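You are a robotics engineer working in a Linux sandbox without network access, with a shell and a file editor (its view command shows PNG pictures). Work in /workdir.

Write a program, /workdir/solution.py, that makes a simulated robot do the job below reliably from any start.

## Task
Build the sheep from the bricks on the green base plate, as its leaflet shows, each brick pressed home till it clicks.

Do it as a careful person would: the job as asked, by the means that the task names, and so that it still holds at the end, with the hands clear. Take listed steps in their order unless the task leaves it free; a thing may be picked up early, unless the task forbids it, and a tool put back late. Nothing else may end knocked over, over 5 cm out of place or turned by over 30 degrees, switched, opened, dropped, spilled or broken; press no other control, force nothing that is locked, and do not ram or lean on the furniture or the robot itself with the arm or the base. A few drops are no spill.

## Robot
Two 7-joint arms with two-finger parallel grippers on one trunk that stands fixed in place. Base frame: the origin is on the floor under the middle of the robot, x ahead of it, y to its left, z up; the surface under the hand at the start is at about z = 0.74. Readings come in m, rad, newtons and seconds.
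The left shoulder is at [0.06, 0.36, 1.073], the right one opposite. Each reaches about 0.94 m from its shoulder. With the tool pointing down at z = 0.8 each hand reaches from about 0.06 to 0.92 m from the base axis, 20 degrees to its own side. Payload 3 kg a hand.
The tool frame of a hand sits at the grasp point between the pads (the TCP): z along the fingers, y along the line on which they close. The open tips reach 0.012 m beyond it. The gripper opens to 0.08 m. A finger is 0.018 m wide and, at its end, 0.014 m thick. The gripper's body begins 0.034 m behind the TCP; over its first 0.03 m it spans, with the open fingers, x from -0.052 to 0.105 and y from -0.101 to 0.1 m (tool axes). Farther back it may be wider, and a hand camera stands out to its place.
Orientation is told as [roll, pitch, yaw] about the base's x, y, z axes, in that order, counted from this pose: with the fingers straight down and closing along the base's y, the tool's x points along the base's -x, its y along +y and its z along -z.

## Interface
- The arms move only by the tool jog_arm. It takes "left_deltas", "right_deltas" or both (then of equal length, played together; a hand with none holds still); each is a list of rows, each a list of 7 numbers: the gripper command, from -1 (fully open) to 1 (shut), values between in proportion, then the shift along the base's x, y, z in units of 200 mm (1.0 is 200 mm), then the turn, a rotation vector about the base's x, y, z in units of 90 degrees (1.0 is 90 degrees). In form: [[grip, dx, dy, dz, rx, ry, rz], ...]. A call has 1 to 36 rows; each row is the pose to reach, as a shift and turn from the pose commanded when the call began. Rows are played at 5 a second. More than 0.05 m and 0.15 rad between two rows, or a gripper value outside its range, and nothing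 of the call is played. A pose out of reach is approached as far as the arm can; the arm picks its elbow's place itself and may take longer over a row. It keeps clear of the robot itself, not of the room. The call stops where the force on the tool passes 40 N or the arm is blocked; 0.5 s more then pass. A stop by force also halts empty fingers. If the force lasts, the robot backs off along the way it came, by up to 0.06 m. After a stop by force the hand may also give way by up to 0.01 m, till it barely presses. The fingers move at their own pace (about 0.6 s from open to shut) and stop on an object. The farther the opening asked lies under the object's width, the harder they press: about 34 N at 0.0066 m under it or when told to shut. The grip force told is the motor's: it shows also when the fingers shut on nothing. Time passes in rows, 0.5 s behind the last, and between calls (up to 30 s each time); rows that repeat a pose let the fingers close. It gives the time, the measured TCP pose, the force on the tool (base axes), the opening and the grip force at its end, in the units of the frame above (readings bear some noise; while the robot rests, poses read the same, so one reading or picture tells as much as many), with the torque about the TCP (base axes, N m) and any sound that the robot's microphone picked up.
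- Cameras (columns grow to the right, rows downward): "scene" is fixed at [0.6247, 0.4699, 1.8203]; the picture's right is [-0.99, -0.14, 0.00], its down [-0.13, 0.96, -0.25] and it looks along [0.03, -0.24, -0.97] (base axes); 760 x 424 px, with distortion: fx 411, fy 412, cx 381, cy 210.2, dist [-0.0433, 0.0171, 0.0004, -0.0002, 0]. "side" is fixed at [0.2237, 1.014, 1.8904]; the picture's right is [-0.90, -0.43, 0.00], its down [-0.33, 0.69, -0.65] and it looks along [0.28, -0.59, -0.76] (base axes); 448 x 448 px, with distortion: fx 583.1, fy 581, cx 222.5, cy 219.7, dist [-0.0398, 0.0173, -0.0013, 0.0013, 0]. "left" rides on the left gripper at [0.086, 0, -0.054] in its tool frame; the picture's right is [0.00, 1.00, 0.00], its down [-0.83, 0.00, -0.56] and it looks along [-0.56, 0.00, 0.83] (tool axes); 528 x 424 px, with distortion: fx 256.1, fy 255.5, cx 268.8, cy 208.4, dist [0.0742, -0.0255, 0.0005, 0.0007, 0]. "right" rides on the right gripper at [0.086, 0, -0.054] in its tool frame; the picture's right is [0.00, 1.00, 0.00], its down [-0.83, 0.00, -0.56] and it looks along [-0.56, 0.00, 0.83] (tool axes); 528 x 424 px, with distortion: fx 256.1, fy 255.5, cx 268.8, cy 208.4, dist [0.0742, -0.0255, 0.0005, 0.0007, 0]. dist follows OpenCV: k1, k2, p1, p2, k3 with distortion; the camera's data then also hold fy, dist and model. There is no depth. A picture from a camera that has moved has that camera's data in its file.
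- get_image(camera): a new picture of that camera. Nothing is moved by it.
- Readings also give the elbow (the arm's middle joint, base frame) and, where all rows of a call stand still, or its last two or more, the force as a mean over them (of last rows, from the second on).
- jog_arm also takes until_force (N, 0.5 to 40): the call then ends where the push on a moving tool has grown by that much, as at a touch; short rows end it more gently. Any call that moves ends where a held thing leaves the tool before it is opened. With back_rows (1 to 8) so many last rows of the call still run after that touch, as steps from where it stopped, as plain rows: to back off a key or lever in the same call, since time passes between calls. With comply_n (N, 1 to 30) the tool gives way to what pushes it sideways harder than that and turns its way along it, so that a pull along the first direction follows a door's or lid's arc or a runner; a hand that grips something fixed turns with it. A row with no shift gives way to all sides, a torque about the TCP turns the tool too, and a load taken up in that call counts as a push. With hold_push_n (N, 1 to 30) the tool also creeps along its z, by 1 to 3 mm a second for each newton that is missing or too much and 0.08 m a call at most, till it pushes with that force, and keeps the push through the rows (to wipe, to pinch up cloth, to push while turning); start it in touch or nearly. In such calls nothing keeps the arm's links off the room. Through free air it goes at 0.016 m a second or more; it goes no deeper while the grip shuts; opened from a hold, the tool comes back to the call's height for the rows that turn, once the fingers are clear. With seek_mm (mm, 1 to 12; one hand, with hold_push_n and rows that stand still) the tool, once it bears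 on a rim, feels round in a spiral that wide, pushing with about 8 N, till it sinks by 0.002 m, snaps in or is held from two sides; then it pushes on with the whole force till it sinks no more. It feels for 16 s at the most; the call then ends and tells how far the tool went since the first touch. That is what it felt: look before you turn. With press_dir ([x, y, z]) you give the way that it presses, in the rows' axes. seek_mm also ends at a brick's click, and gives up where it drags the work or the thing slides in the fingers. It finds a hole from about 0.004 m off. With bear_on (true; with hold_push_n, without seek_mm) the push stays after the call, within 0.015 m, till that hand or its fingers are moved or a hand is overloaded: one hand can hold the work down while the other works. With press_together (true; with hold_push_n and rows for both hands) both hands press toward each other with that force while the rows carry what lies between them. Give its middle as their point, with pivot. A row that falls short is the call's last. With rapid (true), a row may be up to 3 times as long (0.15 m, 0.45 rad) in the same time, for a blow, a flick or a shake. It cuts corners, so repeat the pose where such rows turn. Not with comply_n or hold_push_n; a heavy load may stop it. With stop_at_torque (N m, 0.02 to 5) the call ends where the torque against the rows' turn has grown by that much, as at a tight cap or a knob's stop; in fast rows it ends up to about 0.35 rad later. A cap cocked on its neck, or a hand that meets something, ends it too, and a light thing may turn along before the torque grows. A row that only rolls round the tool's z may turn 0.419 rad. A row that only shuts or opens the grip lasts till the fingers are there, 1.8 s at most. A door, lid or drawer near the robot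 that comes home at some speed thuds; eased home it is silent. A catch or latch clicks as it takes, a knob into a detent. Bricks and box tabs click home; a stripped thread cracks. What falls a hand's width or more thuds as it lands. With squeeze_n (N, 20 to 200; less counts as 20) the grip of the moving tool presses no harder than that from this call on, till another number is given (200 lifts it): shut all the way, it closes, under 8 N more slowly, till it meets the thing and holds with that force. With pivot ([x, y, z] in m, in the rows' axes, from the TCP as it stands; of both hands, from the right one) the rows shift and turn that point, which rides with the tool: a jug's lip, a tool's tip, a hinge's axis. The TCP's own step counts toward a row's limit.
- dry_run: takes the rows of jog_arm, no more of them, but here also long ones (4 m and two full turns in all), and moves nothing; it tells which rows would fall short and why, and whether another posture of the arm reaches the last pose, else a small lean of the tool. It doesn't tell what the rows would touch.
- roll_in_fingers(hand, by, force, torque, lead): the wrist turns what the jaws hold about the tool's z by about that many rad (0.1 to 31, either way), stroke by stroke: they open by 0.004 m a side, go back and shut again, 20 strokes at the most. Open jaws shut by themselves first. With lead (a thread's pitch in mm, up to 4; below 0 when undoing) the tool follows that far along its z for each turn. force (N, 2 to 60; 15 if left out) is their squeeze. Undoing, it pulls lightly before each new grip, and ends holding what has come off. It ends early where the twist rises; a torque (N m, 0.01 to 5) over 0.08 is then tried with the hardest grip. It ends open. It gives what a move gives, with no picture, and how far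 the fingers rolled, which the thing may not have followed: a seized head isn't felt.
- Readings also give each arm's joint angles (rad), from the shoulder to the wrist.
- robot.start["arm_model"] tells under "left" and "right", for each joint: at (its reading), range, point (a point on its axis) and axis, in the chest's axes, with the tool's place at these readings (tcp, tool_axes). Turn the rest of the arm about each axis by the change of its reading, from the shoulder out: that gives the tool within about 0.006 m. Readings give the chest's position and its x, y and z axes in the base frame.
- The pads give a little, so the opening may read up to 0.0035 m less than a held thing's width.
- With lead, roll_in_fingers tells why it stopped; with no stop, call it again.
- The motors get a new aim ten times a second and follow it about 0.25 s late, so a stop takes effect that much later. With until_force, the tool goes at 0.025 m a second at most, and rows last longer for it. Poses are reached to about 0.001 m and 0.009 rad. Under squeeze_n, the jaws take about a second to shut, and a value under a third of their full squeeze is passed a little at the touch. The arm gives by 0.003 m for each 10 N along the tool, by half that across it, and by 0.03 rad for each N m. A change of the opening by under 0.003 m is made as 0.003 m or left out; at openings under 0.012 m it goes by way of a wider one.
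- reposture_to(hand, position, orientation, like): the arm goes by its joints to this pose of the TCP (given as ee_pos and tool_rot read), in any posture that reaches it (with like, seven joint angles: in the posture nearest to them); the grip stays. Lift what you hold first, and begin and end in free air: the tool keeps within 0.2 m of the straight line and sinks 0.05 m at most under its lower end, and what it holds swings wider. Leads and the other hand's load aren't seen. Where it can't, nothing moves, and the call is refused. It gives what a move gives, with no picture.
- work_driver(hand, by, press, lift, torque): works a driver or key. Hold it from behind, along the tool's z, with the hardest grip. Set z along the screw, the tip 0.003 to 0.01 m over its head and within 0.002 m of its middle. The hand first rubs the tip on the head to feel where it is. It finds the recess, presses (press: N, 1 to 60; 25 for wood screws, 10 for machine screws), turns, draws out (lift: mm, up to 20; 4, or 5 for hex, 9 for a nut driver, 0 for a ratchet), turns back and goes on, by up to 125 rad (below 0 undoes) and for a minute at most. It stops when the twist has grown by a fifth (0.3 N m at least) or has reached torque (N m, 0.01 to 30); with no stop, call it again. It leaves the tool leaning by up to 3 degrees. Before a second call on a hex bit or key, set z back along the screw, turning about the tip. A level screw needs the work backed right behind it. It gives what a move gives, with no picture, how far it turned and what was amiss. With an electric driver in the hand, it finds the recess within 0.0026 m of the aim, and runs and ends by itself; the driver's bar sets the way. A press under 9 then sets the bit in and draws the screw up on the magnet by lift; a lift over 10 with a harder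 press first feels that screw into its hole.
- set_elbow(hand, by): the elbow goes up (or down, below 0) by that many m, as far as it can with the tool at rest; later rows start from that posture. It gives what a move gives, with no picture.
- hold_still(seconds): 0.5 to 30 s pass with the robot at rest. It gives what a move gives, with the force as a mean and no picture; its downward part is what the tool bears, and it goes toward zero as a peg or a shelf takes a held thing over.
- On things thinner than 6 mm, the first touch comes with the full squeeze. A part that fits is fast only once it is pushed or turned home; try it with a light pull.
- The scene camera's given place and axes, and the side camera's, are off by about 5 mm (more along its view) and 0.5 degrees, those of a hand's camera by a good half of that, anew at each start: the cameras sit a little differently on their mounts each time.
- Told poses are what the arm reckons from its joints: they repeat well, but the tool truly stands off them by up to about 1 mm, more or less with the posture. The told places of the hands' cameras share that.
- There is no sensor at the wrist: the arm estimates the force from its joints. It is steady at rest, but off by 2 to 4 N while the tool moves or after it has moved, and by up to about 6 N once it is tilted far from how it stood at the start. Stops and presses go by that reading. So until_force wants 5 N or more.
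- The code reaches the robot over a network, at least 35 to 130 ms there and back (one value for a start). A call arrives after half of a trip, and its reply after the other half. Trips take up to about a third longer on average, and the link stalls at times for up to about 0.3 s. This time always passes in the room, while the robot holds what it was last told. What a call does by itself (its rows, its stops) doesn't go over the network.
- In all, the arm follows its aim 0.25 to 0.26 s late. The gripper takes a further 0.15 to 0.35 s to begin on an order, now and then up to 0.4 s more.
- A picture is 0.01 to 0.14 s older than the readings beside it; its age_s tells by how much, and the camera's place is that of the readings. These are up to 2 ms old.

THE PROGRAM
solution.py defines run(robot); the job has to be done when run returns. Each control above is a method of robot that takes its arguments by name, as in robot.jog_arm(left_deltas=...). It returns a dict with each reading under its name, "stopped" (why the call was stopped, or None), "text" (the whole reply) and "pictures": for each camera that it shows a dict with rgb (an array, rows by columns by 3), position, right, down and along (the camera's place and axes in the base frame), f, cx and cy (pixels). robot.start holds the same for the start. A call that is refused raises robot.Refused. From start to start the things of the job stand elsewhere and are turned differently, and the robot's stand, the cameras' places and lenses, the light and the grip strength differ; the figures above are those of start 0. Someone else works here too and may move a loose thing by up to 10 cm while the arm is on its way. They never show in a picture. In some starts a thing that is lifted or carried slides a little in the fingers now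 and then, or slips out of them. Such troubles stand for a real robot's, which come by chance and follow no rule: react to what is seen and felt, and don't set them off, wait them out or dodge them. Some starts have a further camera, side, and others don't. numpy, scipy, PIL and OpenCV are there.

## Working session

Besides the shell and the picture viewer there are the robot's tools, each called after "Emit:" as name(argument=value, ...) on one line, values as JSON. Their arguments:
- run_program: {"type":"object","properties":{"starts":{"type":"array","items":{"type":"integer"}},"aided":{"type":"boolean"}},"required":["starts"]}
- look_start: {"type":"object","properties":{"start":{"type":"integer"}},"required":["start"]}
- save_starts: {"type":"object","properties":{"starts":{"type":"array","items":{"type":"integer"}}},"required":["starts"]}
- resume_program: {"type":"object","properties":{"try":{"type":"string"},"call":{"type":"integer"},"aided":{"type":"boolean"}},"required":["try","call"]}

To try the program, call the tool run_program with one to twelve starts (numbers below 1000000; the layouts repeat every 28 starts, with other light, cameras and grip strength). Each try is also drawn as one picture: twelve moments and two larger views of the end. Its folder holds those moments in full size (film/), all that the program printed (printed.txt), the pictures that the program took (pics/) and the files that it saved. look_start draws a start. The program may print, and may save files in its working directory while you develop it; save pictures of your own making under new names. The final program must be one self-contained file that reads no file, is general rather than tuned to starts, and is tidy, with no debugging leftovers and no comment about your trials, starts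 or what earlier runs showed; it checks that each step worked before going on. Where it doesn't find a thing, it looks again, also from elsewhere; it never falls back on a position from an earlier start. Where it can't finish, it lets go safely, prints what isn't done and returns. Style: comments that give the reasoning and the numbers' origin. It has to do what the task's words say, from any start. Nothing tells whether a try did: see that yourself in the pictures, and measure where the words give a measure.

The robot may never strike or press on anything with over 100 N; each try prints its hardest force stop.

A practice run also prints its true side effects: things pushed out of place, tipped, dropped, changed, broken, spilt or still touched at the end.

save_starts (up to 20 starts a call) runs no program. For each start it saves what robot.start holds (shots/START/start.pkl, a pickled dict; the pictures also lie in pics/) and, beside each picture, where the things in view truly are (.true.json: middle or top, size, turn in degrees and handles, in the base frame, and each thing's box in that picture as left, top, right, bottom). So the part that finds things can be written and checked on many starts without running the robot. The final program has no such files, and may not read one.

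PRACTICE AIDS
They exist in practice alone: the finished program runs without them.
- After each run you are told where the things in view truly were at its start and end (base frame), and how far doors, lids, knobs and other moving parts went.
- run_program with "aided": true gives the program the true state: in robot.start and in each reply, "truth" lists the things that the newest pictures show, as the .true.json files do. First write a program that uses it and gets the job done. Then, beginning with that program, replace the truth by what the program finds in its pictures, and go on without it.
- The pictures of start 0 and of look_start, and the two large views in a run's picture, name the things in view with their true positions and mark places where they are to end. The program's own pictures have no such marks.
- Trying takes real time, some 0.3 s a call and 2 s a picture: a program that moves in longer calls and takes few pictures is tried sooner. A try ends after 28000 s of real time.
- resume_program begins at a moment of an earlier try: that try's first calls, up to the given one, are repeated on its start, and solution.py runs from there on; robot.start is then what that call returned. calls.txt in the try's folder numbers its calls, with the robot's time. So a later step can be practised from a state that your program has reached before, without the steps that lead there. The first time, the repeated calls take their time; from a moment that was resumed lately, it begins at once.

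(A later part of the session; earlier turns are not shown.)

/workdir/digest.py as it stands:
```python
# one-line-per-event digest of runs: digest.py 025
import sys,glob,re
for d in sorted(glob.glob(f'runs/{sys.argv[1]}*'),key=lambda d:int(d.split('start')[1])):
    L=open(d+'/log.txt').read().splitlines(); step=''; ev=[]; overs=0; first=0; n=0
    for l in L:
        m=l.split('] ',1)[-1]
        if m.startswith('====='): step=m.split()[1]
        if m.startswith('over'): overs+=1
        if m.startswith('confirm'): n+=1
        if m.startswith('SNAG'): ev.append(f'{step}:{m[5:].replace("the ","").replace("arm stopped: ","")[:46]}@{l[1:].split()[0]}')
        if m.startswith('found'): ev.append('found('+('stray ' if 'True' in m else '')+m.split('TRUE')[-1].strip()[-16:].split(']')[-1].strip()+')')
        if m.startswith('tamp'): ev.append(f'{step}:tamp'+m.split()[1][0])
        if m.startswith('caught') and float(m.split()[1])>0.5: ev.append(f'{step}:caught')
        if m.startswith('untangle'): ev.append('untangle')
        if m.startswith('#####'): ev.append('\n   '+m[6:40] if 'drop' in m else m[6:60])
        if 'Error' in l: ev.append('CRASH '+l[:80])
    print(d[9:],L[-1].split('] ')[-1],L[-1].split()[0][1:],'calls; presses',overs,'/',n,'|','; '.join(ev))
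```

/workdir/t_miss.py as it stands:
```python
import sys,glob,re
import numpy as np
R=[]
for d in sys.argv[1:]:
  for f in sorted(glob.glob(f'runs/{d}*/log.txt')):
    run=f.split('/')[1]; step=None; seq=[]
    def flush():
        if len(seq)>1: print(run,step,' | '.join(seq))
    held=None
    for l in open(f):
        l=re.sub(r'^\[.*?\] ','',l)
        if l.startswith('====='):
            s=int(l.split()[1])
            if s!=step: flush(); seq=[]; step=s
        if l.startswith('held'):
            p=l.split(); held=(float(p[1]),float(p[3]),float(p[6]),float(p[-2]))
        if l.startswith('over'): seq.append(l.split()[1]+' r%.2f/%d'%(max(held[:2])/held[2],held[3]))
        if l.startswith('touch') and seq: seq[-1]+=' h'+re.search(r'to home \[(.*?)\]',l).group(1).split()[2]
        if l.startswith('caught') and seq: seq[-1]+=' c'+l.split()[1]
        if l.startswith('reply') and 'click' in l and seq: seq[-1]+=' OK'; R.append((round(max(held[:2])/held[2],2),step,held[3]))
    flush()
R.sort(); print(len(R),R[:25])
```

Emit:
run_program(starts=[80,82,83,56,62,57,59,61,63,66,67,70], aided=true)

```text
start 80: the program ran to its end; ended at 741 s after 491 calls; force stops 0; side effects: none; picture: runs/030_start80/film.png
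truly, at the start (base frame, m): green base plate middle [0.495, 0.328, 0.745], turned 98.0 degrees; black two-by-two brick middle [0.601, 0.316, 0.752], turned 64.0 degrees; black two-by-two brick middle [0.604, -0.005, 0.752], turned 127.0 degrees; white two-by-six building plate middle [0.528, 0.117, 0.745], turned 153.0 degrees; white two-by-four brick middle [0.652, 0.438, 0.752], turned 152.0 degrees; white two-by-four brick middle [0.752, 0.407, 0.752], turned -50.0 degrees; white two-by-four brick middle [0.641, 0.088, 0.752], turned 157.0 degrees; white two-by-two sloped brick middle [0.675, 0.293, 0.752], turned 15.0 degrees; white two-by-two brick middle [0.736, 0.101, 0.752], turned -116.0 degrees; white two-by-four building plate middle [0.667, 0.515, 0.745], turned 31.0 degrees; red two-by-two building plate middle [0.784, 0.282, 0.745], turned -102.0 degrees; black two-by-three brick middle [0.788, -0.031, 0.752], turned 95.0 degrees; black one-by-four building plate middle [0.772, 0.516, 0.745], turned 138.0 degrees; black two-by-two sloped brick middle [0.711, -0.088, 0.752], turned -139.0 degrees; white one-by-two brick middle [0.779, 0.341, 0.752], turned -26.0 degrees; yellow round brick middle [0.539, 0.202, 0.752], turned -16.0 degrees
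truly, at the end (base frame, m): green base plate middle [0.488, 0.324, 0.745], turned 103.0 degrees; black two-by-two brick middle [0.495, 0.293, 0.758], turned 103.0 degrees; black two-by-two brick middle [0.481, 0.355, 0.758], turned -168.0 degrees; white two-by-six building plate middle [0.488, 0.324, 0.771], turned 103.0 degrees; white two-by-four brick middle [0.495, 0.293, 0.784], turned 103.0 degrees; white two-by-four brick middle [0.481, 0.355, 0.784], turned -77.0 degrees; white two-by-four brick middle [0.488, 0.324, 0.803], turned 103.0 degrees; white two-by-two sloped brick middle [0.499, 0.277, 0.803], turned -77.0 degrees; white two-by-two brick middle [0.478, 0.371, 0.803], turned -78.0 degrees; white two-by-four building plate middle [0.488, 0.324, 0.816], turned 103.0 degrees; red two-by-two building plate middle [0.478, 0.371, 0.816], turned -167.0 degrees; black two-by-three brick middle [0.476, 0.379, 0.829], turned 103.0 degrees; black one-by-four building plate middle [0.479, 0.363, 0.841], turned -168.0 degrees; black two-by-two sloped brick middle [0.474, 0.386, 0.848], turned 103.0 degrees; white one-by-two brick middle [0.479, 0.363, 0.854], turned 13.0 degrees; yellow round brick middle [0.533, 0.268, 0.758], turned 12.0 degrees
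The sheep is built.

start 82: the program ran to its end; ended at 719 s after 486 calls; force stops 0; side effects: none; picture: runs/030_start82/film.png
truly, at the start (base frame, m): green base plate middle [0.61, 0.389, 0.745], turned 81.0 degrees; black two-by-two brick middle [0.774, 0.597, 0.752], turned -130.0 degrees; black two-by-two brick middle [0.617, 0.108, 0.752], turned -8.0 degrees; white two-by-six building plate middle [0.752, 0.273, 0.745], turned -158.0 degrees; white two-by-four brick middle [0.803, 0.375, 0.752], turned 17.0 degrees; white two-by-four brick middle [0.457, 0.541, 0.752], turned 49.0 degrees; white two-by-four brick middle [0.602, 0.188, 0.752], turned -1.0 degrees; white two-by-two sloped brick middle [0.48, 0.365, 0.752], turned 53.0 degrees; white two-by-two brick middle [0.557, 0.095, 0.752], turned -176.0 degrees; white two-by-four building plate middle [0.723, 0.407, 0.745], turned 46.0 degrees; red two-by-two building plate middle [0.697, -0.057, 0.745], turned 126.0 degrees; black two-by-three brick middle [0.792, 0.08, 0.752], turned -120.0 degrees; black one-by-four building plate middle [0.395, 0.363, 0.745], turned -6.0 degrees; black two-by-two sloped brick middle [0.484, 0.271, 0.752], turned -33.0 degrees; white one-by-two brick middle [0.75, 0.477, 0.752], turned -44.0 degrees; yellow round brick middle [0.612, -0.047, 0.752], turned -174.0 degrees
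truly, at the end (base frame, m): green base plate middle [0.608, 0.386, 0.745], turned 81.0 degrees; black two-by-two brick middle [0.613, 0.418, 0.758], turned 171.0 degrees; black two-by-two brick middle [0.603, 0.355, 0.758], turned -9.0 degrees; white two-by-six building plate middle [0.608, 0.386, 0.771], turned -99.0 degrees; white two-by-four brick middle [0.613, 0.418, 0.784], turned 81.0 degrees; white two-by-four brick middle [0.608, 0.386, 0.803], turned 81.0 degrees; white two-by-four brick middle [0.603, 0.355, 0.784], turned 81.0 degrees; white two-by-two sloped brick middle [0.616, 0.433, 0.803], turned 81.0 degrees; white two-by-two brick middle [0.6, 0.339, 0.803], turned -99.0 degrees; white two-by-four building plate middle [0.608, 0.386, 0.816], turned 81.0 degrees; red two-by-two building plate middle [0.6, 0.339, 0.816], turned 171.0 degrees; black two-by-three brick middle [0.599, 0.331, 0.829], turned -99.0 degrees; black one-by-four building plate middle [0.601, 0.347, 0.841], turned -9.0 degrees; black two-by-two sloped brick middle [0.597, 0.323, 0.848], turned -99.0 degrees; white one-by-two brick middle [0.601, 0.347, 0.854], turned -9.0 degrees; yellow round brick middle [0.587, 0.454, 0.758], turned 171.0 degrees
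The sheep is built.

start 83: the program ran to its end; ended at 727 s after 500 calls; force stops 0; side effects: none; picture: runs/030_start83/film.png
truly, at the start (base frame, m): green base plate middle [0.635, 0.454, 0.745], turned -90.0 degrees; black two-by-two brick middle [0.594, 0.703, 0.752], turned 86.0 degrees; black two-by-two brick middle [0.521, 0.36, 0.752], turned -40.0 degrees; white two-by-six building plate middle [0.41, 0.378, 0.745], turned -168.0 degrees; white two-by-four brick middle [0.592, 0.821, 0.752], turned -128.0 degrees; white two-by-four brick middle [0.779, 0.779, 0.752], turned -111.0 degrees; white two-by-four brick middle [0.719, 0.232, 0.752], turned 148.0 degrees; white two-by-two sloped brick middle [0.35, 0.724, 0.752], turned 167.0 degrees; white two-by-two brick middle [0.689, 0.309, 0.752], turned 124.0 degrees; white two-by-four building plate middle [0.469, 0.508, 0.745], turned 8.0 degrees; red two-by-two building plate middle [0.678, 0.073, 0.745], turned -55.0 degrees; black two-by-three brick middle [0.595, 0.316, 0.752], turned 48.0 degrees; black one-by-four building plate middle [0.696, 0.612, 0.745], turned -164.0 degrees; black two-by-two sloped brick middle [0.749, 0.337, 0.752], turned 169.0 degrees; white one-by-two brick middle [0.518, 0.628, 0.752], turned 12.0 degrees; yellow round brick middle [0.633, 0.161, 0.752], turned -74.0 degrees
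truly, at the end (base frame, m): green base plate middle [0.631, 0.455, 0.745], turned -92.0 degrees; black two-by-two brick middle [0.63, 0.423, 0.758], turned 88.0 degrees; black two-by-two brick middle [0.632, 0.487, 0.758], turned -2.0 degrees; white two-by-six building plate middle [0.631, 0.455, 0.771], turned -92.0 degrees; white two-by-four brick middle [0.631, 0.455, 0.803], turned -92.0 degrees; white two-by-four brick middle [0.63, 0.423, 0.784], turned -92.0 degrees; white two-by-four brick middle [0.632, 0.487, 0.784], turned 88.0 degrees; white two-by-two sloped brick middle [0.633, 0.503, 0.803], turned 88.0 degrees; white two-by-two brick middle [0.63, 0.407, 0.803], turned 89.0 degrees; white two-by-four building plate middle [0.631, 0.455, 0.816], turned -92.0 degrees; red two-by-two building plate middle [0.63, 0.407, 0.816], turned -1.0 degrees; black two-by-three brick middle [0.63, 0.399, 0.829], turned 88.0 degrees; black one-by-four building plate middle [0.63, 0.415, 0.841], turned 179.0 degrees; black two-by-two sloped brick middle [0.629, 0.391, 0.848], turned -92.0 degrees; white one-by-two brick middle [0.63, 0.415, 0.854], turned -2.0 degrees; yellow round brick middle [0.601, 0.52, 0.758], turned -91.0 degrees
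The sheep is built.

start 56: the program ran to its end; ended at 871 s after 617 calls; force stops 0; side effects: none; picture: runs/030_start56/film.png
truly, at the start (base frame, m): green base plate middle [0.678, 0.313, 0.745], turned 41.0 degrees; black two-by-two brick middle [0.625, 0.576, 0.752], turned 101.0 degrees; black two-by-two brick middle [0.467, -0.011, 0.752], turned 179.0 degrees; white two-by-six building plate middle [0.744, -0.069, 0.745], turned -66.0 degrees; white two-by-four brick middle [0.832, 0.516, 0.752], turned 71.0 degrees; white two-by-four brick middle [0.605, 0.495, 0.752], turned 12.0 degrees; white two-by-four brick middle [0.513, 0.304, 0.752], turned 99.0 degrees; white two-by-two sloped brick middle [0.503, 0.465, 0.752], turned 66.0 degrees; white two-by-two brick middle [0.443, 0.182, 0.752], turned 150.0 degrees; white two-by-four building plate middle [0.447, 0.384, 0.745], turned 86.0 degrees; red two-by-two building plate middle [0.562, 0.003, 0.745], turned -78.0 degrees; black two-by-three brick middle [0.525, 0.201, 0.752], turned -9.0 degrees; black one-by-four building plate middle [0.716, 0.491, 0.745], turned 132.0 degrees; black two-by-two sloped brick middle [0.511, 0.119, 0.752], turned 79.0 degrees; white one-by-two brick middle [0.402, 0.419, 0.752], turned -93.0 degrees; yellow round brick middle [0.547, -0.132, 0.752], turned -100.0 degrees
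truly, at the end (base frame, m): green base plate middle [0.68, 0.315, 0.745], turned 39.0 degrees; black two-by-two brick middle [0.705, 0.335, 0.758], turned 39.0 degrees; black two-by-two brick middle [0.655, 0.295, 0.758], turned -141.0 degrees; white two-by-six building plate middle [0.68, 0.315, 0.771], turned 39.0 degrees; white two-by-four brick middle [0.68, 0.315, 0.803], turned 39.0 degrees; white two-by-four brick middle [0.655, 0.295, 0.784], turned 39.0 degrees; white two-by-four brick middle [0.705, 0.335, 0.784], turned 39.0 degrees; white two-by-two sloped brick middle [0.717, 0.346, 0.803], turned 39.0 degrees; white two-by-two brick middle [0.643, 0.285, 0.803], turned 129.0 degrees; white two-by-four building plate middle [0.68, 0.315, 0.816], turned 39.0 degrees; red two-by-two building plate middle [0.643, 0.285, 0.816], turned -51.0 degrees; black two-by-three brick middle [0.637, 0.279, 0.828], turned 39.0 degrees; black one-by-four building plate middle [0.649, 0.289, 0.841], turned 129.0 degrees; black two-by-two sloped brick middle [0.63, 0.274, 0.848], turned -141.0 degrees; white one-by-two brick middle [0.649, 0.289, 0.854], turned -51.0 degrees; yellow round brick middle [0.709, 0.381, 0.758], turned -140.0 degrees
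The sheep is built.

start 62: the program ran to its end; ended at 754 s after 552 calls; force stops 0; side effects: none; picture: runs/030_start62/film.png
truly, at the start (base frame, m): green base plate middle [0.597, 0.359, 0.745], turned 27.0 degrees; black two-by-two brick middle [0.685, 0.223, 0.752], turned -11.0 degrees; black two-by-two brick middle [0.758, 0.324, 0.752], turned 19.0 degrees; white two-by-six building plate middle [0.679, 0.151, 0.745], turned -165.0 degrees; white two-by-four brick middle [0.497, 0.474, 0.752], turned -10.0 degrees; white two-by-four brick middle [0.567, 0.637, 0.752], turned -57.0 degrees; white two-by-four brick middle [0.377, 0.262, 0.752], turned -103.0 degrees; white two-by-two sloped brick middle [0.79, 0.596, 0.752], turned 44.0 degrees; white two-by-two brick middle [0.575, 0.063, 0.752], turned 95.0 degrees; white two-by-four building plate middle [0.676, 0.547, 0.745], turned 104.0 degrees; red two-by-two building plate middle [0.394, 0.174, 0.745], turned -108.0 degrees; black two-by-three brick middle [0.435, 0.349, 0.752], turned -83.0 degrees; black one-by-four building plate middle [0.696, 0.709, 0.745], turned -80.0 degrees; black two-by-two sloped brick middle [0.533, 0.173, 0.752], turned 100.0 degrees; white one-by-two brick middle [0.791, 0.698, 0.752], turned -87.0 degrees; yellow round brick middle [0.704, 0.071, 0.752], turned -71.0 degrees
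truly, at the end (base frame, m): green base plate middle [0.603, 0.363, 0.745], turned 26.0 degrees; black two-by-two brick middle [0.632, 0.377, 0.758], turned 26.0 degrees; black two-by-two brick middle [0.574, 0.349, 0.758], turned 26.0 degrees; white two-by-six building plate middle [0.603, 0.363, 0.771], turned -154.0 degrees; white two-by-four brick middle [0.632, 0.377, 0.784], turned 26.0 degrees; white two-by-four brick middle [0.603, 0.363, 0.803], turned -154.0 degrees; white two-by-four brick middle [0.574, 0.349, 0.784], turned -154.0 degrees; white two-by-two sloped brick middle [0.646, 0.384, 0.803], turned 26.0 degrees; white two-by-two brick middle [0.56, 0.342, 0.803], turned 116.0 degrees; white two-by-four building plate middle [0.603, 0.363, 0.816], turned 26.0 degrees; red two-by-two building plate middle [0.56, 0.342, 0.816], turned -64.0 degrees; black two-by-three brick middle [0.552, 0.338, 0.828], turned -154.0 degrees; black one-by-four building plate middle [0.567, 0.345, 0.841], turned -64.0 degrees; black two-by-two sloped brick middle [0.545, 0.335, 0.848], turned -154.0 degrees; white one-by-two brick middle [0.567, 0.345, 0.854], turned -64.0 degrees; yellow round brick middle [0.646, 0.419, 0.758], turned -64.0 degrees
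The sheep is built.

start 57: the program ran to its end; ended at 671 s after 463 calls; force stops 0; side effects: none; picture: runs/030_start57/film.png
truly, at the start (base frame, m): green base plate middle [0.492, 0.226, 0.745], turned 120.0 degrees; black two-by-two brick middle [0.632, 0.223, 0.752], turned 120.0 degrees; black two-by-two brick middle [0.699, 0.241, 0.752], turned -117.0 degrees; white two-by-six building plate middle [0.676, 0.44, 0.745], turned 19.0 degrees; white two-by-four brick middle [0.733, 0.346, 0.752], turned 14.0 degrees; white two-by-four brick middle [0.653, 0.518, 0.752], turned 139.0 degrees; white two-by-four brick middle [0.596, 0.062, 0.752], turned -89.0 degrees; white two-by-two sloped brick middle [0.85, 0.645, 0.752], turned 74.0 degrees; white two-by-two brick middle [0.75, 0.059, 0.752], turned 36.0 degrees; white two-by-four building plate middle [0.653, 0.606, 0.745], turned 114.0 degrees; red two-by-two building plate middle [0.474, 0.047, 0.745], turned 102.0 degrees; black two-by-three brick middle [0.643, 0.339, 0.752], turned 18.0 degrees; black one-by-four building plate middle [0.526, 0.456, 0.745], turned 91.0 degrees; black two-by-two sloped brick middle [0.746, 0.139, 0.752], turned 57.0 degrees; white one-by-two brick middle [0.473, 0.444, 0.752], turned 165.0 degrees; yellow round brick middle [0.873, -0.01, 0.752], turned 66.0 degrees
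truly, at the end (base frame, m): green base plate middle [0.499, 0.222, 0.745], turned 119.0 degrees; black two-by-two brick middle [0.514, 0.194, 0.758], turned 119.0 degrees; black two-by-two brick middle [0.483, 0.251, 0.758], turned -151.0 degrees; white two-by-six building plate middle [0.499, 0.223, 0.771], turned -61.0 degrees; white two-by-four brick middle [0.483, 0.251, 0.784], turned -61.0 degrees; white two-by-four brick middle [0.499, 0.223, 0.803], turned 119.0 degrees; white two-by-four brick middle [0.514, 0.194, 0.784], turned -61.0 degrees; white two-by-two sloped brick middle [0.522, 0.181, 0.803], turned -61.0 degrees; white two-by-two brick middle [0.476, 0.265, 0.803], turned 29.0 degrees; white two-by-four building plate middle [0.499, 0.223, 0.816], turned 119.0 degrees; red two-by-two building plate middle [0.476, 0.265, 0.816], turned 119.0 degrees; black two-by-three brick middle [0.472, 0.272, 0.828], turned -61.0 degrees; black one-by-four building plate middle [0.48, 0.258, 0.841], turned 29.0 degrees; black two-by-two sloped brick middle [0.468, 0.279, 0.848], turned 119.0 degrees; white one-by-two brick middle [0.48, 0.258, 0.854], turned -151.0 degrees; yellow round brick middle [0.558, 0.182, 0.758], turned 29.0 degrees
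The sheep is built.

start 59: the program ran to its end; ended at 795 s after 529 calls; force stops 0; side effects: none; picture: runs/030_start59/film.png
truly, at the start (base frame, m): green base plate middle [0.563, 0.164, 0.745], turned -85.0 degrees; black two-by-two brick middle [0.364, 0.309, 0.752], turned 162.0 degrees; black two-by-two brick middle [0.664, 0.225, 0.752], turned -32.0 degrees; white two-by-six building plate middle [0.65, 0.331, 0.745], turned -80.0 degrees; white two-by-four brick middle [0.598, 0.439, 0.752], turned -59.0 degrees; white two-by-four brick middle [0.756, 0.608, 0.752], turned 147.0 degrees; white two-by-four brick middle [0.625, -0.047, 0.752], turned -1.0 degrees; white two-by-two sloped brick middle [0.42, 0.393, 0.752], turned -10.0 degrees; white two-by-two brick middle [0.883, -0.044, 0.752], turned 25.0 degrees; white two-by-four building plate middle [0.575, 0.546, 0.745], turned -153.0 degrees; red two-by-two building plate middle [0.392, 0.046, 0.745], turned 89.0 degrees; black two-by-three brick middle [0.527, -0.051, 0.752], turned -157.0 degrees; black one-by-four building plate middle [0.717, 0.521, 0.745], turned -10.0 degrees; black two-by-two sloped brick middle [0.665, 0.156, 0.752], turned -94.0 degrees; white one-by-two brick middle [0.496, 0.399, 0.752], turned 97.0 degrees; yellow round brick middle [0.458, 0.207, 0.752], turned -16.0 degrees
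truly, at the end (base frame, m): green base plate middle [0.556, 0.166, 0.745], turned -86.0 degrees; black two-by-two brick middle [0.558, 0.135, 0.758], turned -176.0 degrees; black two-by-two brick middle [0.554, 0.198, 0.758], turned -86.0 degrees; white two-by-six building plate middle [0.556, 0.166, 0.771], turned -86.0 degrees; white two-by-four brick middle [0.558, 0.135, 0.784], turned -86.0 degrees; white two-by-four brick middle [0.556, 0.166, 0.803], turned 94.0 degrees; white two-by-four brick middle [0.554, 0.198, 0.784], turned 94.0 degrees; white two-by-two sloped brick middle [0.553, 0.214, 0.803], turned 94.0 degrees; white two-by-two brick middle [0.559, 0.119, 0.803], turned 4.0 degrees; white two-by-four building plate middle [0.556, 0.166, 0.816], turned 94.0 degrees; red two-by-two building plate middle [0.559, 0.119, 0.816], turned 94.0 degrees; black two-by-three brick middle [0.56, 0.111, 0.829], turned -86.0 degrees; black one-by-four building plate middle [0.558, 0.127, 0.841], turned 4.0 degrees; black two-by-two sloped brick middle [0.56, 0.103, 0.848], turned -86.0 degrees; white one-by-two brick middle [0.558, 0.127, 0.854], turned 3.0 degrees; yellow round brick middle [0.52, 0.228, 0.758], turned 3.0 degrees
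The sheep is built.

start 61: the program ran to its end; ended at 796 s after 526 calls; force stops 0; side effects: none; picture: runs/030_start61/film.png
truly, at the start (base frame, m): green base plate middle [0.519, 0.372, 0.745], turned -103.0 degrees; black two-by-two brick middle [0.617, 0.604, 0.752], turned -53.0 degrees; black two-by-two brick middle [0.741, 0.274, 0.752], turned 101.0 degrees; white two-by-six building plate middle [0.663, 0.253, 0.745], turned -91.0 degrees; white two-by-four brick middle [0.692, 0.354, 0.752], turned -36.0 degrees; white two-by-four brick middle [0.381, 0.723, 0.752], turned -55.0 degrees; white two-by-four brick middle [0.494, 0.035, 0.752], turned 136.0 degrees; white two-by-two sloped brick middle [0.774, 0.54, 0.752], turned -63.0 degrees; white two-by-two brick middle [0.655, -0.052, 0.752], turned -49.0 degrees; white two-by-four building plate middle [0.705, 0.604, 0.745], turned -71.0 degrees; red two-by-two building plate middle [0.737, 0.421, 0.745], turned 170.0 degrees; black two-by-three brick middle [0.588, -0.012, 0.752], turned -66.0 degrees; black one-by-four building plate middle [0.504, 0.613, 0.745], turned -44.0 degrees; black two-by-two sloped brick middle [0.45, 0.111, 0.752], turned 154.0 degrees; white one-by-two brick middle [0.831, 0.692, 0.752], turned -43.0 degrees; yellow round brick middle [0.388, 0.296, 0.752], turned 109.0 degrees
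truly, at the end (base frame, m): green base plate middle [0.512, 0.371, 0.745], turned -103.0 degrees; black two-by-two brick middle [0.505, 0.34, 0.758], turned -103.0 degrees; black two-by-two brick middle [0.52, 0.402, 0.758], turned 167.0 degrees; white two-by-six building plate middle [0.512, 0.371, 0.771], turned -103.0 degrees; white two-by-four brick middle [0.52, 0.402, 0.784], turned -103.0 degrees; white two-by-four brick middle [0.512, 0.371, 0.803], turned -103.0 degrees; white two-by-four brick middle [0.505, 0.34, 0.784], turned -103.0 degrees; white two-by-two sloped brick middle [0.523, 0.418, 0.803], turned 77.0 degrees; white two-by-two brick middle [0.501, 0.325, 0.803], turned -13.0 degrees; white two-by-four building plate middle [0.512, 0.371, 0.816], turned -103.0 degrees; red two-by-two building plate middle [0.501, 0.325, 0.816], turned 77.0 degrees; black two-by-three brick middle [0.499, 0.317, 0.829], turned -103.0 degrees; black one-by-four building plate middle [0.503, 0.332, 0.841], turned -13.0 degrees; black two-by-two sloped brick middle [0.498, 0.309, 0.848], turned -103.0 degrees; white one-by-two brick middle [0.503, 0.333, 0.854], turned -13.0 degrees; yellow round brick middle [0.496, 0.441, 0.758], turned 167.0 degrees
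The sheep is built.

start 63: the program ran to its end; ended at 826 s after 531 calls; force stops 0; side effects: none; picture: runs/030_start63/film.png
truly, at the start (base frame, m): green base plate middle [0.548, 0.291, 0.745], turned 87.0 degrees; black two-by-two brick middle [0.439, 0.257, 0.752], turned -27.0 degrees; black two-by-two brick middle [0.677, 0.178, 0.752], turned -38.0 degrees; white two-by-six building plate middle [0.687, -0.141, 0.745], turned 179.0 degrees; white two-by-four brick middle [0.517, 0.418, 0.752], turned -25.0 degrees; white two-by-four brick middle [0.605, 0.557, 0.752], turned 162.0 degrees; white two-by-four brick middle [0.752, -0.214, 0.752], turned -30.0 degrees; white two-by-two sloped brick middle [0.736, 0.295, 0.752], turned -96.0 degrees; white two-by-two brick middle [0.593, 0.02, 0.752], turned -170.0 degrees; white two-by-four building plate middle [0.676, 0.106, 0.745], turned -138.0 degrees; red two-by-two building plate middle [0.531, 0.147, 0.745], turned 120.0 degrees; black two-by-three brick middle [0.445, 0.161, 0.752], turned -62.0 degrees; black one-by-four building plate middle [0.626, 0.294, 0.745], turned -94.0 degrees; black two-by-two sloped brick middle [0.775, -0.024, 0.752], turned -136.0 degrees; white one-by-two brick middle [0.915, 0.464, 0.752], turned -122.0 degrees; yellow round brick middle [0.713, -0.054, 0.752], turned 21.0 degrees
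truly, at the end (base frame, m): green base plate middle [0.545, 0.292, 0.745], turned 88.0 degrees; black two-by-two brick middle [0.546, 0.324, 0.758], turned -2.0 degrees; black two-by-two brick middle [0.544, 0.26, 0.758], turned -92.0 degrees; white two-by-six building plate middle [0.545, 0.292, 0.771], turned -92.0 degrees; white two-by-four brick middle [0.546, 0.324, 0.784], turned -92.0 degrees; white two-by-four brick middle [0.544, 0.26, 0.784], turned 88.0 degrees; white two-by-four brick middle [0.545, 0.292, 0.803], turned 88.0 degrees; white two-by-two sloped brick middle [0.547, 0.34, 0.803], turned 88.0 degrees; white two-by-two brick middle [0.543, 0.245, 0.803], turned -92.0 degrees; white two-by-four building plate middle [0.545, 0.292, 0.816], turned -92.0 degrees; red two-by-two building plate middle [0.543, 0.245, 0.816], turned 178.0 degrees; black two-by-three brick middle [0.542, 0.237, 0.829], turned -92.0 degrees; black one-by-four building plate middle [0.543, 0.253, 0.841], turned -2.0 degrees; black two-by-two sloped brick middle [0.542, 0.229, 0.848], turned -92.0 degrees; white one-by-two brick middle [0.543, 0.253, 0.854], turned 178.0 degrees; yellow round brick middle [0.515, 0.358, 0.758], turned -2.0 degrees
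The sheep is built.

start 66: the program ran to its end; ended at 661 s after 427 calls; force stops 0; side effects: none; picture: runs/030_start66/film.png
truly, at the start (base frame, m): green base plate middle [0.438, 0.468, 0.745], turned -119.0 degrees; black two-by-two brick middle [0.693, 0.489, 0.752], turned 56.0 degrees; black two-by-two brick middle [0.721, 0.235, 0.752], turned -48.0 degrees; white two-by-six building plate middle [0.731, 0.34, 0.745], turned -4.0 degrees; white two-by-four brick middle [0.781, 0.682, 0.752], turned 97.0 degrees; white two-by-four brick middle [0.733, 0.598, 0.752], turned 150.0 degrees; white two-by-four brick middle [0.59, 0.181, 0.752], turned 74.0 degrees; white two-by-two sloped brick middle [0.502, 0.767, 0.752], turned 64.0 degrees; white two-by-two brick middle [0.605, 0.254, 0.752], turned -32.0 degrees; white two-by-four building plate middle [0.482, 0.673, 0.745], turned -51.0 degrees; red two-by-two building plate middle [0.766, 0.122, 0.745], turned 84.0 degrees; black two-by-three brick middle [0.489, 0.287, 0.752], turned 49.0 degrees; black one-by-four building plate middle [0.611, 0.415, 0.745], turned 58.0 degrees; black two-by-two sloped brick middle [0.476, 0.134, 0.752], turned 67.0 degrees; white one-by-two brick middle [0.652, 0.724, 0.752], turned -133.0 degrees; yellow round brick middle [0.614, 0.067, 0.752], turned 99.0 degrees
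truly, at the end (base frame, m): green base plate middle [0.435, 0.471, 0.745], turned -120.0 degrees; black two-by-two brick middle [0.451, 0.499, 0.758], turned 60.0 degrees; black two-by-two brick middle [0.419, 0.443, 0.758], turned -30.0 degrees; white two-by-six building plate middle [0.435, 0.471, 0.771], turned 60.0 degrees; white two-by-four brick middle [0.435, 0.471, 0.803], turned 60.0 degrees; white two-by-four brick middle [0.451, 0.499, 0.784], turned 60.0 degrees; white two-by-four brick middle [0.419, 0.443, 0.784], turned 60.0 degrees; white two-by-two sloped brick middle [0.459, 0.513, 0.803], turned 60.0 degrees; white two-by-two brick middle [0.411, 0.429, 0.803], turned -30.0 degrees; white two-by-four building plate middle [0.435, 0.471, 0.816], turned -120.0 degrees; red two-by-two building plate middle [0.411, 0.429, 0.816], turned 150.0 degrees; black two-by-three brick middle [0.407, 0.422, 0.829], turned 60.0 degrees; black one-by-four building plate middle [0.415, 0.436, 0.841], turned 150.0 degrees; black two-by-two sloped brick middle [0.403, 0.415, 0.848], turned -120.0 degrees; white one-by-two brick middle [0.415, 0.436, 0.855], turned 150.0 degrees; yellow round brick middle [0.439, 0.542, 0.758], turned 150.0 degrees
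The sheep is built.

start 67: the program ran to its end; ended at 753 s after 491 calls; force stops 1, the hardest at 40 N; side effects: none; picture: runs/030_start67/film.png
truly, at the start (base frame, m): green base plate middle [0.497, 0.296, 0.745], turned 90.0 degrees; black two-by-two brick middle [0.538, 0.107, 0.752], turned -131.0 degrees; black two-by-two brick middle [0.75, 0.011, 0.752], turned -129.0 degrees; white two-by-six building plate middle [0.627, 0.185, 0.745], turned 131.0 degrees; white two-by-four brick middle [0.774, 0.381, 0.752], turned -62.0 degrees; white two-by-four brick middle [0.423, 0.43, 0.752], turned -32.0 degrees; white two-by-four brick middle [0.388, 0.188, 0.752], turned -102.0 degrees; white two-by-two sloped brick middle [0.678, 0.278, 0.752], turned 108.0 degrees; white two-by-two brick middle [0.616, -0.075, 0.752], turned 38.0 degrees; white two-by-four building plate middle [0.68, 0.439, 0.745], turned -148.0 degrees; red two-by-two building plate middle [0.701, -0.078, 0.745], turned 169.0 degrees; black two-by-three brick middle [0.864, -0.045, 0.752], turned -28.0 degrees; black one-by-four building plate middle [0.638, 0.364, 0.745], turned 160.0 degrees; black two-by-two sloped brick middle [0.677, 0.026, 0.752], turned -168.0 degrees; white one-by-two brick middle [0.677, 0.549, 0.752], turned -60.0 degrees; yellow round brick middle [0.449, 0.026, 0.752], turned -60.0 degrees
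truly, at the end (base frame, m): green base plate middle [0.492, 0.296, 0.745], turned 90.0 degrees; black two-by-two brick middle [0.492, 0.264, 0.758], turned -90.0 degrees; black two-by-two brick middle [0.492, 0.328, 0.758], turned -90.0 degrees; white two-by-six building plate middle [0.492, 0.296, 0.771], turned 90.0 degrees; white two-by-four brick middle [0.492, 0.295, 0.803], turned -90.0 degrees; white two-by-four brick middle [0.492, 0.328, 0.784], turned -90.0 degrees; white two-by-four brick middle [0.492, 0.263, 0.784], turned -90.0 degrees; white two-by-two sloped brick middle [0.492, 0.247, 0.803], turned -90.0 degrees; white two-by-two brick middle [0.492, 0.344, 0.803], turned 90.0 degrees; white two-by-four building plate middle [0.492, 0.295, 0.816], turned -90.0 degrees; red two-by-two building plate middle [0.492, 0.344, 0.816], turned 180.0 degrees; black two-by-three brick middle [0.492, 0.352, 0.829], turned 90.0 degrees; black one-by-four building plate middle [0.492, 0.336, 0.841], turned 180.0 degrees; black two-by-two sloped brick middle [0.492, 0.36, 0.848], turned 90.0 degrees; white one-by-two brick middle [0.492, 0.336, 0.854], turned 0.0 degrees; yellow round brick middle [0.524, 0.231, 0.758], turned -90.0 degrees
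The sheep is built.

start 70: the program ran to its end; ended at 765 s after 504 calls; force stops 0; side effects: none; picture: runs/030_start70/film.png
truly, at the start (base frame, m): green base plate middle [0.521, 0.252, 0.745], turned 104.0 degrees; black two-by-two brick middle [0.812, 0.517, 0.752], turned 112.0 degrees; black two-by-two brick middle [0.719, 0.245, 0.752], turned 40.0 degrees; white two-by-six building plate middle [0.722, 0.141, 0.745], turned -140.0 degrees; white two-by-four brick middle [0.715, 0.352, 0.752], turned 175.0 degrees; white two-by-four brick middle [0.762, 0.627, 0.752], turned -140.0 degrees; white two-by-four brick middle [0.792, 0.279, 0.752], turned -2.0 degrees; white two-by-two sloped brick middle [0.874, 0.134, 0.752], turned 86.0 degrees; white two-by-two brick middle [0.653, 0.013, 0.752], turned 10.0 degrees; white two-by-four building plate middle [0.792, 0.423, 0.745], turned 117.0 degrees; red two-by-two building plate middle [0.532, 0.117, 0.745], turned 106.0 degrees; black two-by-three brick middle [0.793, -0.032, 0.752], turned 110.0 degrees; black one-by-four building plate middle [0.69, 0.437, 0.745], turned 120.0 degrees; black two-by-two sloped brick middle [0.569, -0.04, 0.752], turned -166.0 degrees; white one-by-two brick middle [0.62, 0.454, 0.752], turned -180.0 degrees; yellow round brick middle [0.66, 0.244, 0.752], turned -168.0 degrees
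truly, at the end (base frame, m): green base plate middle [0.512, 0.249, 0.745], turned 106.0 degrees; black two-by-two brick middle [0.503, 0.28, 0.758], turned 106.0 degrees; black two-by-two brick middle [0.521, 0.219, 0.758], turned 16.0 degrees; white two-by-six building plate middle [0.512, 0.249, 0.771], turned -74.0 degrees; white two-by-four brick middle [0.521, 0.219, 0.784], turned 106.0 degrees; white two-by-four brick middle [0.512, 0.249, 0.803], turned -74.0 degrees; white two-by-four brick middle [0.503, 0.28, 0.784], turned -74.0 degrees; white two-by-two sloped brick middle [0.525, 0.203, 0.803], turned -74.0 degrees; white two-by-two brick middle [0.498, 0.295, 0.803], turned 16.0 degrees; white two-by-four building plate middle [0.512, 0.249, 0.816], turned 106.0 degrees; red two-by-two building plate middle [0.498, 0.295, 0.816], turned -164.0 degrees; black two-by-three brick middle [0.496, 0.303, 0.829], turned -74.0 degrees; black one-by-four building plate middle [0.5, 0.288, 0.841], turned 16.0 degrees; black two-by-two sloped brick middle [0.494, 0.311, 0.848], turned 106.0 degrees; white one-by-two brick middle [0.5, 0.288, 0.854], turned -164.0 degrees; yellow round brick middle [0.56, 0.197, 0.758], turned -164.0 degrees
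The sheep is built.
```

```bash
cd /workdir && python digest.py 030; python t_miss.py 030 | head -n -1 | cut -c1-260; ls runs/030_start56 | grep -v "^v[0-9]"; head -c 600 runs/030_start56/printed.txt
```

```text
start56 END 15 real 1190 cpu 59 617 calls; presses 19 / 17 | 1:black 2x2 brick has gone astray@96; found(stray tilt 0 mine 1); 1:tampT; 1:black 2x2 brick has gone astray@128; found(stray tilt 0 mine 1); 1:tampT; 12:black slope has gone astray@453; found(tilt 0 mine 0)
start57 END 15 real 886 cpu 48 463 calls; presses 16 / 15 | 
start59 END 15 real 1025 cpu 52 529 calls; presses 15 / 15 | 0:black 2x2 brick isn't where it was@65; 7:white 2x2 brick has gone astray@262; found(tilt 0 mine 1); 8:white 2x4 plate has gone astray@324; found(tilt 0 mine 1); untangle
start61 END 15 real 1015 cpu 55 526 calls; presses 15 / 15 | 3:white 2x4 brick has gone astray@142; found(tilt 0 mine 0); 12:black slope has gone astray@412; found(tilt 0 mine 0)
start62 END 15 real 1012 cpu 52 552 calls; presses 20 / 15 | 
start63 END 15 real 1021 cpu 49 531 calls; presses 15 / 15 | 1:black 2x2 brick isn't where it was@75
start66 END 15 real 859 cpu 45 427 calls; presses 15 / 15 | 
start67 END 15 real 968 cpu 48 491 calls; presses 15 / 15 | 2:white 2x6 plate isn't where it was@95; 10:black 2x3 brick doesn't sit right in fingers@340
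start70 END 15 real 989 cpu 49 504 calls; presses 16 / 15 | 
start80 END 15 real 950 cpu 49 491 calls; presses 15 / 15 | 2:white 2x6 plate has gone astray@101; found(tilt 0 mine 0)
start82 END 15 real 958 cpu 46 486 calls; presses 15 / 15 | 2:white 2x6 plate isn't where it was@102; 13:tampT
start83 END 15 real 960 cpu 53 500 calls; presses 16 / 15 | 0:black 2x2 brick isn't where it was@56
030_start56 12 0.0,0.0 r1.00/30 h4.2 c0.11 | 0.8,0.0 r1.18/-60 h2.6 OK
030_start56 13 0.0,0.0 r0.93/-30 h4.2 c0.0 | 0.8,0.0 r0.87/-60 h4.1 c0.05 | -0.8,0.0 r0.84/-60 h4. c0.04 | 0.0,0.8 r0.82/-60 h3.3 OK
030_start57 2 0.0,0.0 r0.99/0 h4.2 c0.03 | 0.8,0.0 r1.14/30 h2.8 OK
030_start62 0 0.0,0.0 r1.03/-30 h4.2 c-0.02 | 0.8,0.0 r1.00/-30 h3.4 OK
030_start62 1 0.0,0.0 r1.17/-30 h4.2 c-0.03 | 0.8,0.0 r1.30/-30 h4. c-0.09 | -0.8,0.0 r1.00/0 h4.2 c0.03 | 0.0,0.8 r1.00/0 h4. c0.05 | -0.0,-0.8 r1.32/-30 h3.1 OK
030_start70 14 0.0,0.0 r0.97/0 h4.2 c0.11 | 0.8,0.0 r1.00/0 h2.7 OK
030_start83 11 0.0,0.0 r1.06/0 h4.2 c0.0 | 0.8,0.0 r1.06/0 h2.8 OK
calls.txt
fall031.pkl
fall038.pkl
fall089.pkl
film
film.png
joints.txt
log.txt
pics
printed.txt
solution.py
table.pkl
The sheep is built.
```

```bash
cd /workdir && awk '/===== 1 /{p=1} /===== 2 /{p=0} p' runs/030_start56/log.txt | cut -c1-200; echo; awk '/===== 13 /{p=1} /===== 14 /{p=0} p' runs/030_start82/log.txt | cut -c1-200
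```

```text
[73 v21] ===== 1 black 2x2 brick
[73 v21] pick black 2x2 brick left [ 0.466 -0.011  0.759 -3.171 -0.   ] opening 0.039
[76 v22] table 14 far 0 doubt 0 plate [0.678 0.313] 
[76 v22] hover 0.76 True
[80 v22] shut off [-0.4  0.6  0.2 -4.  -0. ] to home None F [ 0.7 -2.   0.6] o 0.031 ['click']
[83 v23] held 0.47 slid 0.53 0.7 swivel 0.48 -1.40 0.00 0.70 | -0 30 -0
[83 v23] plate 0.68 0.0 0.95 0.0
[83 v23] sight -0.52 -0.76 37.10 | -4 -0 1 TRUE [-1. -1. 37.] tilt 0
[87 v24] held 0.47 slid 0.46 0.1 swivel 0.48 -1.40 -0.00 0.70 | 0 0 0
[87 v24] plate 0.6 0.0 0.96 0.0
[87 v24] sight 0.14 -0.02 9.20 | -2 -0 1 TRUE [-0.  0.  9.] tilt 0
[88 v24] over 0.0,0.0 off [-0.1 -0.3 -0.4  1.   0. ] to home [-0.1  -0.31  5.    0.66 -0.  ] F [ 0.7 -3.9  0.1] o 0.031 ['click']
[89 v24] touch off [-0.1 -0.3  1.1  1.   0. ] to home [-0.1  -0.31  3.1   0.66 -0.  ] F [ 0.  -3.5  2.8] o 0.031 []
[90 v24] press off [ 0.9 -0.5  3.7  1.   2. ] to home [-0.1  -0.31  2.7   0.66  2.  ] F [ 1.  -4.3  6.8] o 0.031 []
[91 v24] press off [ 1.3 -0.4  4.3  1.   4. ] to home [-0.5  -0.21  0.3   0.65  4.  ] F [ 2.9 -3.3  8.2] o 0.031 []
[92 v24] reply None click
[92 v24] press off [ 1.8 -0.6  6.8  1.   4. ] to home [-0.5  -0.21 -0.2   0.65  4.  ] F [ 2.1 -3.4 11.9] o 0.031 ['click']
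[93 v24] eased off [-0.2  0.   0.3 -0.   0. ] to home [-0.7  -0.21 -0.2   0.65  4.  ] F [ 0.2 -3.3  1.3] o 0.031 ['click']
[96 v25] confirm 0.31 TRUE [-0.  0.  0.] tilt 0
[96 v25] SNAG the black 2x2 brick has gone astray
[100 v26] table 13 far 0 doubt 0 plate [0.678 0.313] 
[102 v27] table 13 far 1 doubt 0 plate [0.676 0.31 ] 
[102 v27] strange [[0.61, 0.465, 0.76], [0.653, 0.29, 0.76]] lost at [0.6539 0.292  0.758 ]
[113 v31] votes 3.96 [0.653 0.29  0.765] merit 0.65
[113 v31] fallen 0.47 [0.55]
[113 v31] found black 2x2 brick stray True 652.95 290.99 745.71 | -3 -16 -854 TRUE off [-0. -1. -1.] tilt 0 mine 1
[118 v31] touch off [ 0.3  0.3  0.2 -5.   0. ] to home [ 0.27  0.28  2.2  -5.38  0.  ] F [-1.9 -2.3 -0.6] o 0.0 []
[119 v31] press off [ 0.6 -0.4  2.1 -5.   0. ] to home [-0.53 -0.12  1.1  -5.38  0.  ] F [-1.8 -1.9  3.8] o 0.0 []
[120 v31] press off [ 1.4 -0.7  5.1 -5.  -2. ] to home [-0.73 -0.02  1.1  -5.39 -2.  ] F [-1.6 -2.6  9. ] o 0.0 []
[121 v31] press off [ 2.3 -0.9  8.  -5.  -4. ] to home [-0.83  0.08  1.   -5.41 -4.  ] F [-0.7 -4.  14.5] o 0.0 []
[122 v31] press off [ 3.1 -0.9 11.  -5.  -5. ] to home [-0.83  0.08  1.   -5.43 -5.  ] F [-0.8 -3.2 20.3] o 0.0 []
[123 v31] press off [ 3.9 -1.  14.  -5.1 -7. ] to home [-0.83  0.08  1.   -5.45 -7.  ] F [-0.8 -2.5 25.4] o 0.0 []
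[124 v31] press off [ 4.7 -1.3 17.  -5.1 -9. ] to home [-0.83  0.08  1.   -5.46 -9.  ] F [-3.5 -2.3 32.2] o 0.0 []
[125 v31] press off [  5.5  -1.6  18.   -5.1 -11. ] to home [ -0.83   0.08   1.    -5.5  -11.  ] F [-1.1 -3.7 33. ] o 0.0 []
[126 v31] eased off [ 0.1  0.   0.5 -0.   1. ] to home [ -0.73   0.08   1.2   -5.4  -10.  ] F [-1.  -1.4  2.7] o 0.0 []
[126 v31] tamp True TRUE [-0.  0.  0.] tilt 0
[128 v32] confirm 0.31 TRUE [-1. -1.  0.] tilt 0
[128 v32] SNAG the black 2x2 brick has gone astray
[132 v33] table 13 far 1 doubt 0 plate [0.676 0.31 ] 
[134 v34] table 13 far 1 doubt 0 plate [0.677 0.311] 
[134 v34] strange [[0.61, 0.465, 0.76], [0.653, 0.289, 0.76]] lost at [0.6522 0.289  0.758 ]
[145 v38] votes 3.96 [0.653 0.289 0.765] merit 0.65
[145 v38] fallen 0.47 [0.55]
[145 v38] found black 2x2 brick stray True 653.12 291.21 745.68 | -2 -12 -853 TRUE off [ 0. -2. -1.] tilt 0 mine 1
[150 v38] touch off [ 0.  -0.3 -0.2 -1.  -2. ] to home [ 0.04 -0.34  1.8  -0.66 -2.  ] F [ 1.4 -3.1 -0.9] o 0.0 []
[151 v38] press off [ 0.6 -0.4  2.3 -1.  -2. ] to home [-0.06 -0.44  1.3  -0.66 -2.  ] F [ 2.  -2.1  3.2] o 0.0 []
[152 v38] press off [ 1.1 -0.6  5.2 -1.  -3. ] to home [-0.16 -0.44  1.2  -0.66 -3.  ] F [ 0.2 -3.5  8.9] o 0.0 []
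[153 v38] press off [ 2.1 -0.5  8.2 -0.  -3. ] to home [-0.16 -0.44  1.2   0.33 -3.  ] F [ 0.3 -2.7 14.4] o 0.0 []
[154 v38] press off [ 3.  -0.6 11.2 -1.  -5. ] to home [-0.16 -0.44  1.2  -0.69 -5.  ] F [ 0.3 -2.  20.2] o 0.0 []
[155 v38] press off [ 3.9 -0.8 14.2 -1.1 -7. ] to home [-0.16 -0.44  1.2  -0.71 -7.  ] F [ 1.4 -3.4 25.7] o 0.0 []
[156 v38] press off [ 4.6 -0.7 17.2 -1.1 -7. ] to home [-0.16 -0.44  1.2  -0.71 -7.  ] F [-1.2 -3.1 32. ] o 0.0 []
[157 v38] press off [ 5.2 -0.6 18.2 -1.1 -9. ] to home [-0.16 -0.44  1.2  -0.74 -9.  ] F [ 0.2 -2.6 33.5] o 0.0 []
[158 v38] eased off [-0.3  0.1  0.4  0.   4. ] to home [-0.46 -0.34  1.3  -0.64 -5.  ] F [ 1.1 -3.4 -0.1] o 0.0 []
[158 v38] tamp True TRUE [-1. -1.  0.] tilt 0
[160 v39] confirm 0.27 TRUE [-0.  0.  0.] tilt 0
[160 v39] plate 0.67 0.0 0.93 0.0

[377 v72] ===== 13 white 1x2 brick
[383 v73] table 2 far 0 doubt 0 plate [0.608 0.389] [(('white', 'slope'), ('white', '1x2 brick'), 0.008, 0.2)]
[385 v74] table 2 far 0 doubt 0 plate [0.608 0.389] [(('white', 'slope'), ('white', '1x2 brick'), 0.008, 0.2)]
[389 v75] table 2 far 0 doubt 0 plate [0.608 0.389] [(('white', 'slope'), ('white', '1x2 brick'), 0.008, 0.2)]
[391 v76] table 2 far 0 doubt 0 plate [0.608 0.389] [(('white', 'slope'), ('white', '1x2 brick'), 0.008, 0.2)]
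[393 v77] table 2 far 0 doubt 0 plate [0.608 0.389] [(('white', 'slope'), ('white', '1x2 brick'), 0.008, 0.2)]
[395 v78] table 2 far 0 doubt 0 plate [0.608 0.389] [(('white', 'slope'), ('white', '1x2 brick'), 0.008, 0.2)]
[398 v79] table 2 far 0 doubt 0 plate [0.608 0.389] [(('white', 'slope'), ('white', '1x2 brick'), 0.008, 0.2)]
[401 v80] table 2 far 0 doubt 0 plate [0.608 0.389] [(('white', 'slope'), ('white', '1x2 brick'), 0.008, 0.2)]
[406 v81] table 2 far 0 doubt 0 plate [0.608 0.389] [(('white', 'slope'), ('white', '1x2 brick'), 0.008, 0.2)]
[408 v82] table 2 far 0 doubt 0 plate [0.608 0.389] [(('white', 'slope'), ('white', '1x2 brick'), 0.008, 0.2)]
[412 v83] table 2 far 0 doubt 0 plate [0.608 0.389] [(('white', 'slope'), ('white', '1x2 brick'), 0.008, 0.2)]
[414 v84] table 2 far 1 doubt 0 plate [0.608 0.389] 
[414 v84] pick white 1x2 brick left [ 0.751  0.479  0.758  0.802 -0.   ] opening 0.039
[418 v85] table 2 far 0 doubt 0 plate [0.608 0.389] 
[418 v85] hover 0.67 True
[422 v85] shut off [-0.3 -0.1 -0.1 -6.  -2. ] to home None F [ 0.3  0.4 -0.7] o 0.031 ['click']
[426 v86] held 0.53 slid 0.53 0.7 swivel 0.48 2.80 -0.00 -2.80 | -0 -30 0
[426 v86] plate 0.52 0.0 0.81 0.0
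[426 v86] sight -0.08 0.99 30.59 | 2 -2 1 TRUE [ 0.  1. 31.] tilt 0
[430 v87] held 0.35 slid 0.43 1.9 swivel 0.53 0.70 0.00 -2.10 | 0 -90 0
[430 v87] plate 0.52 0.0 0.84 0.0
[430 v87] sight -0.53 1.93 10.99 | 2 -2 1 TRUE [ 0.  1. 10.] tilt 0
[432 v87] over 0.0,0.0 off [-0.4  0.5  0.2  1.  -4. ] to home [-0.47 -0.04  5.6   0.86 -4.02] F [1.  0.8 0.1] o 0.031 ['click']
[433 v87] touch off [-0.4  0.2  2.5  1.  -2. ] to home [-0.39  0.15  4.5   0.87 -2.02] F [-0.8  0.9  4.8] o 0.031 []
[434 v87] reply None click
[434 v87] press off [ 1.1  0.3  2.8  1.  -3. ] to home [-0.19  0.25  1.8   0.85 -3.02] F [0.7 1.3 4.7] o 0.031 ['click']
[435 v87] press off [ 2.   0.2  5.8  1.  -3. ] to home [-0.29  0.25  1.8   0.84 -3.02] F [2.  0.5 9.9] o 0.031 ['click']
[436 v87] press off [ 2.7  0.2  8.7  1.  -1. ] to home [-0.29  0.25  1.7   0.86 -1.02] F [ 0.1  0.6 16.1] o 0.031 ['click']
[437 v87] press off [ 3.1  0.2  9.9  1.  -3. ] to home [-0.39  0.25  1.7   0.83 -3.02] F [ 1.1  1.6 20. ] o 0.031 ['click']
[438 v87] eased off [ 0.2  0.   0.4 -0.   1. ] to home [-0.19  0.25  1.8   0.86 -2.02] F [0.2 0.4 1.2] o 0.031 ['click']
[445 v87] touch off [ 0.  -0.3  0.   1.  -4. ] to home [ 0.04 -0.28  2.    0.86 -4.  ] F [0.7 1.5 1. ] o 0.0 []
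[446 v87] press off [-0.1 -0.2  1.5  1.  -4. ] to home [-0.76 -0.18  0.5   0.86 -4.  ] F [0.  1.6 3.9] o 0.0 []
[447 v87] press off [ 0.7 -0.3  4.4  1.  -5. ] to home [-0.86 -0.28  0.4   0.85 -5.  ] F [0.  2.3 9.3] o 0.0 []
[448 v87] press off [ 1.8 -0.3  7.3  1.  -0. ] to home [-0.66 -0.08  0.3   0.88 -0.  ] F [-1.   1.  15.2] o 0.0 []
[449 v87] press off [ 2.8 -0.3 10.2  1.  -2. ] to home [-0.76 -0.18  0.2   0.87 -2.  ] F [-0.9  1.6 21.1] o 0.0 []
[450 v87] press off [ 3.7 -0.3 13.1  1.  -2. ] to home [-0.86 -0.18  0.1   0.85 -2.  ] F [ 0.1  0.9 26.3] o 0.0 []
[451 v87] press off [ 4.4 -0.2 16.   1.  -2. ] to home [-0.96 -0.18  0.    0.85 -2.  ] F [ 0.   1.2 32.4] o 0.0 []
[452 v87] press off [ 4.7 -0.1 17.   1.  -2. ] to home [-0.96 -0.18  0.    0.85 -2.  ] F [-0.5  1.3 34.6] o 0.0 []
[453 v87] eased off [0.1 0.  0.8 0.  2. ] to home [-0.86 -0.18  0.5   0.88 -0.  ] F [-1.1  0.5  4.6] o 0.0 []
[453 v87] tamp True TRUE [ 0.  1. 10.] tilt 0
[455 v88] confirm 0.0 TRUE [-1. -1. -0.] tilt 0
[455 v88] plate 0.55 0.0 0.81 0.0
```

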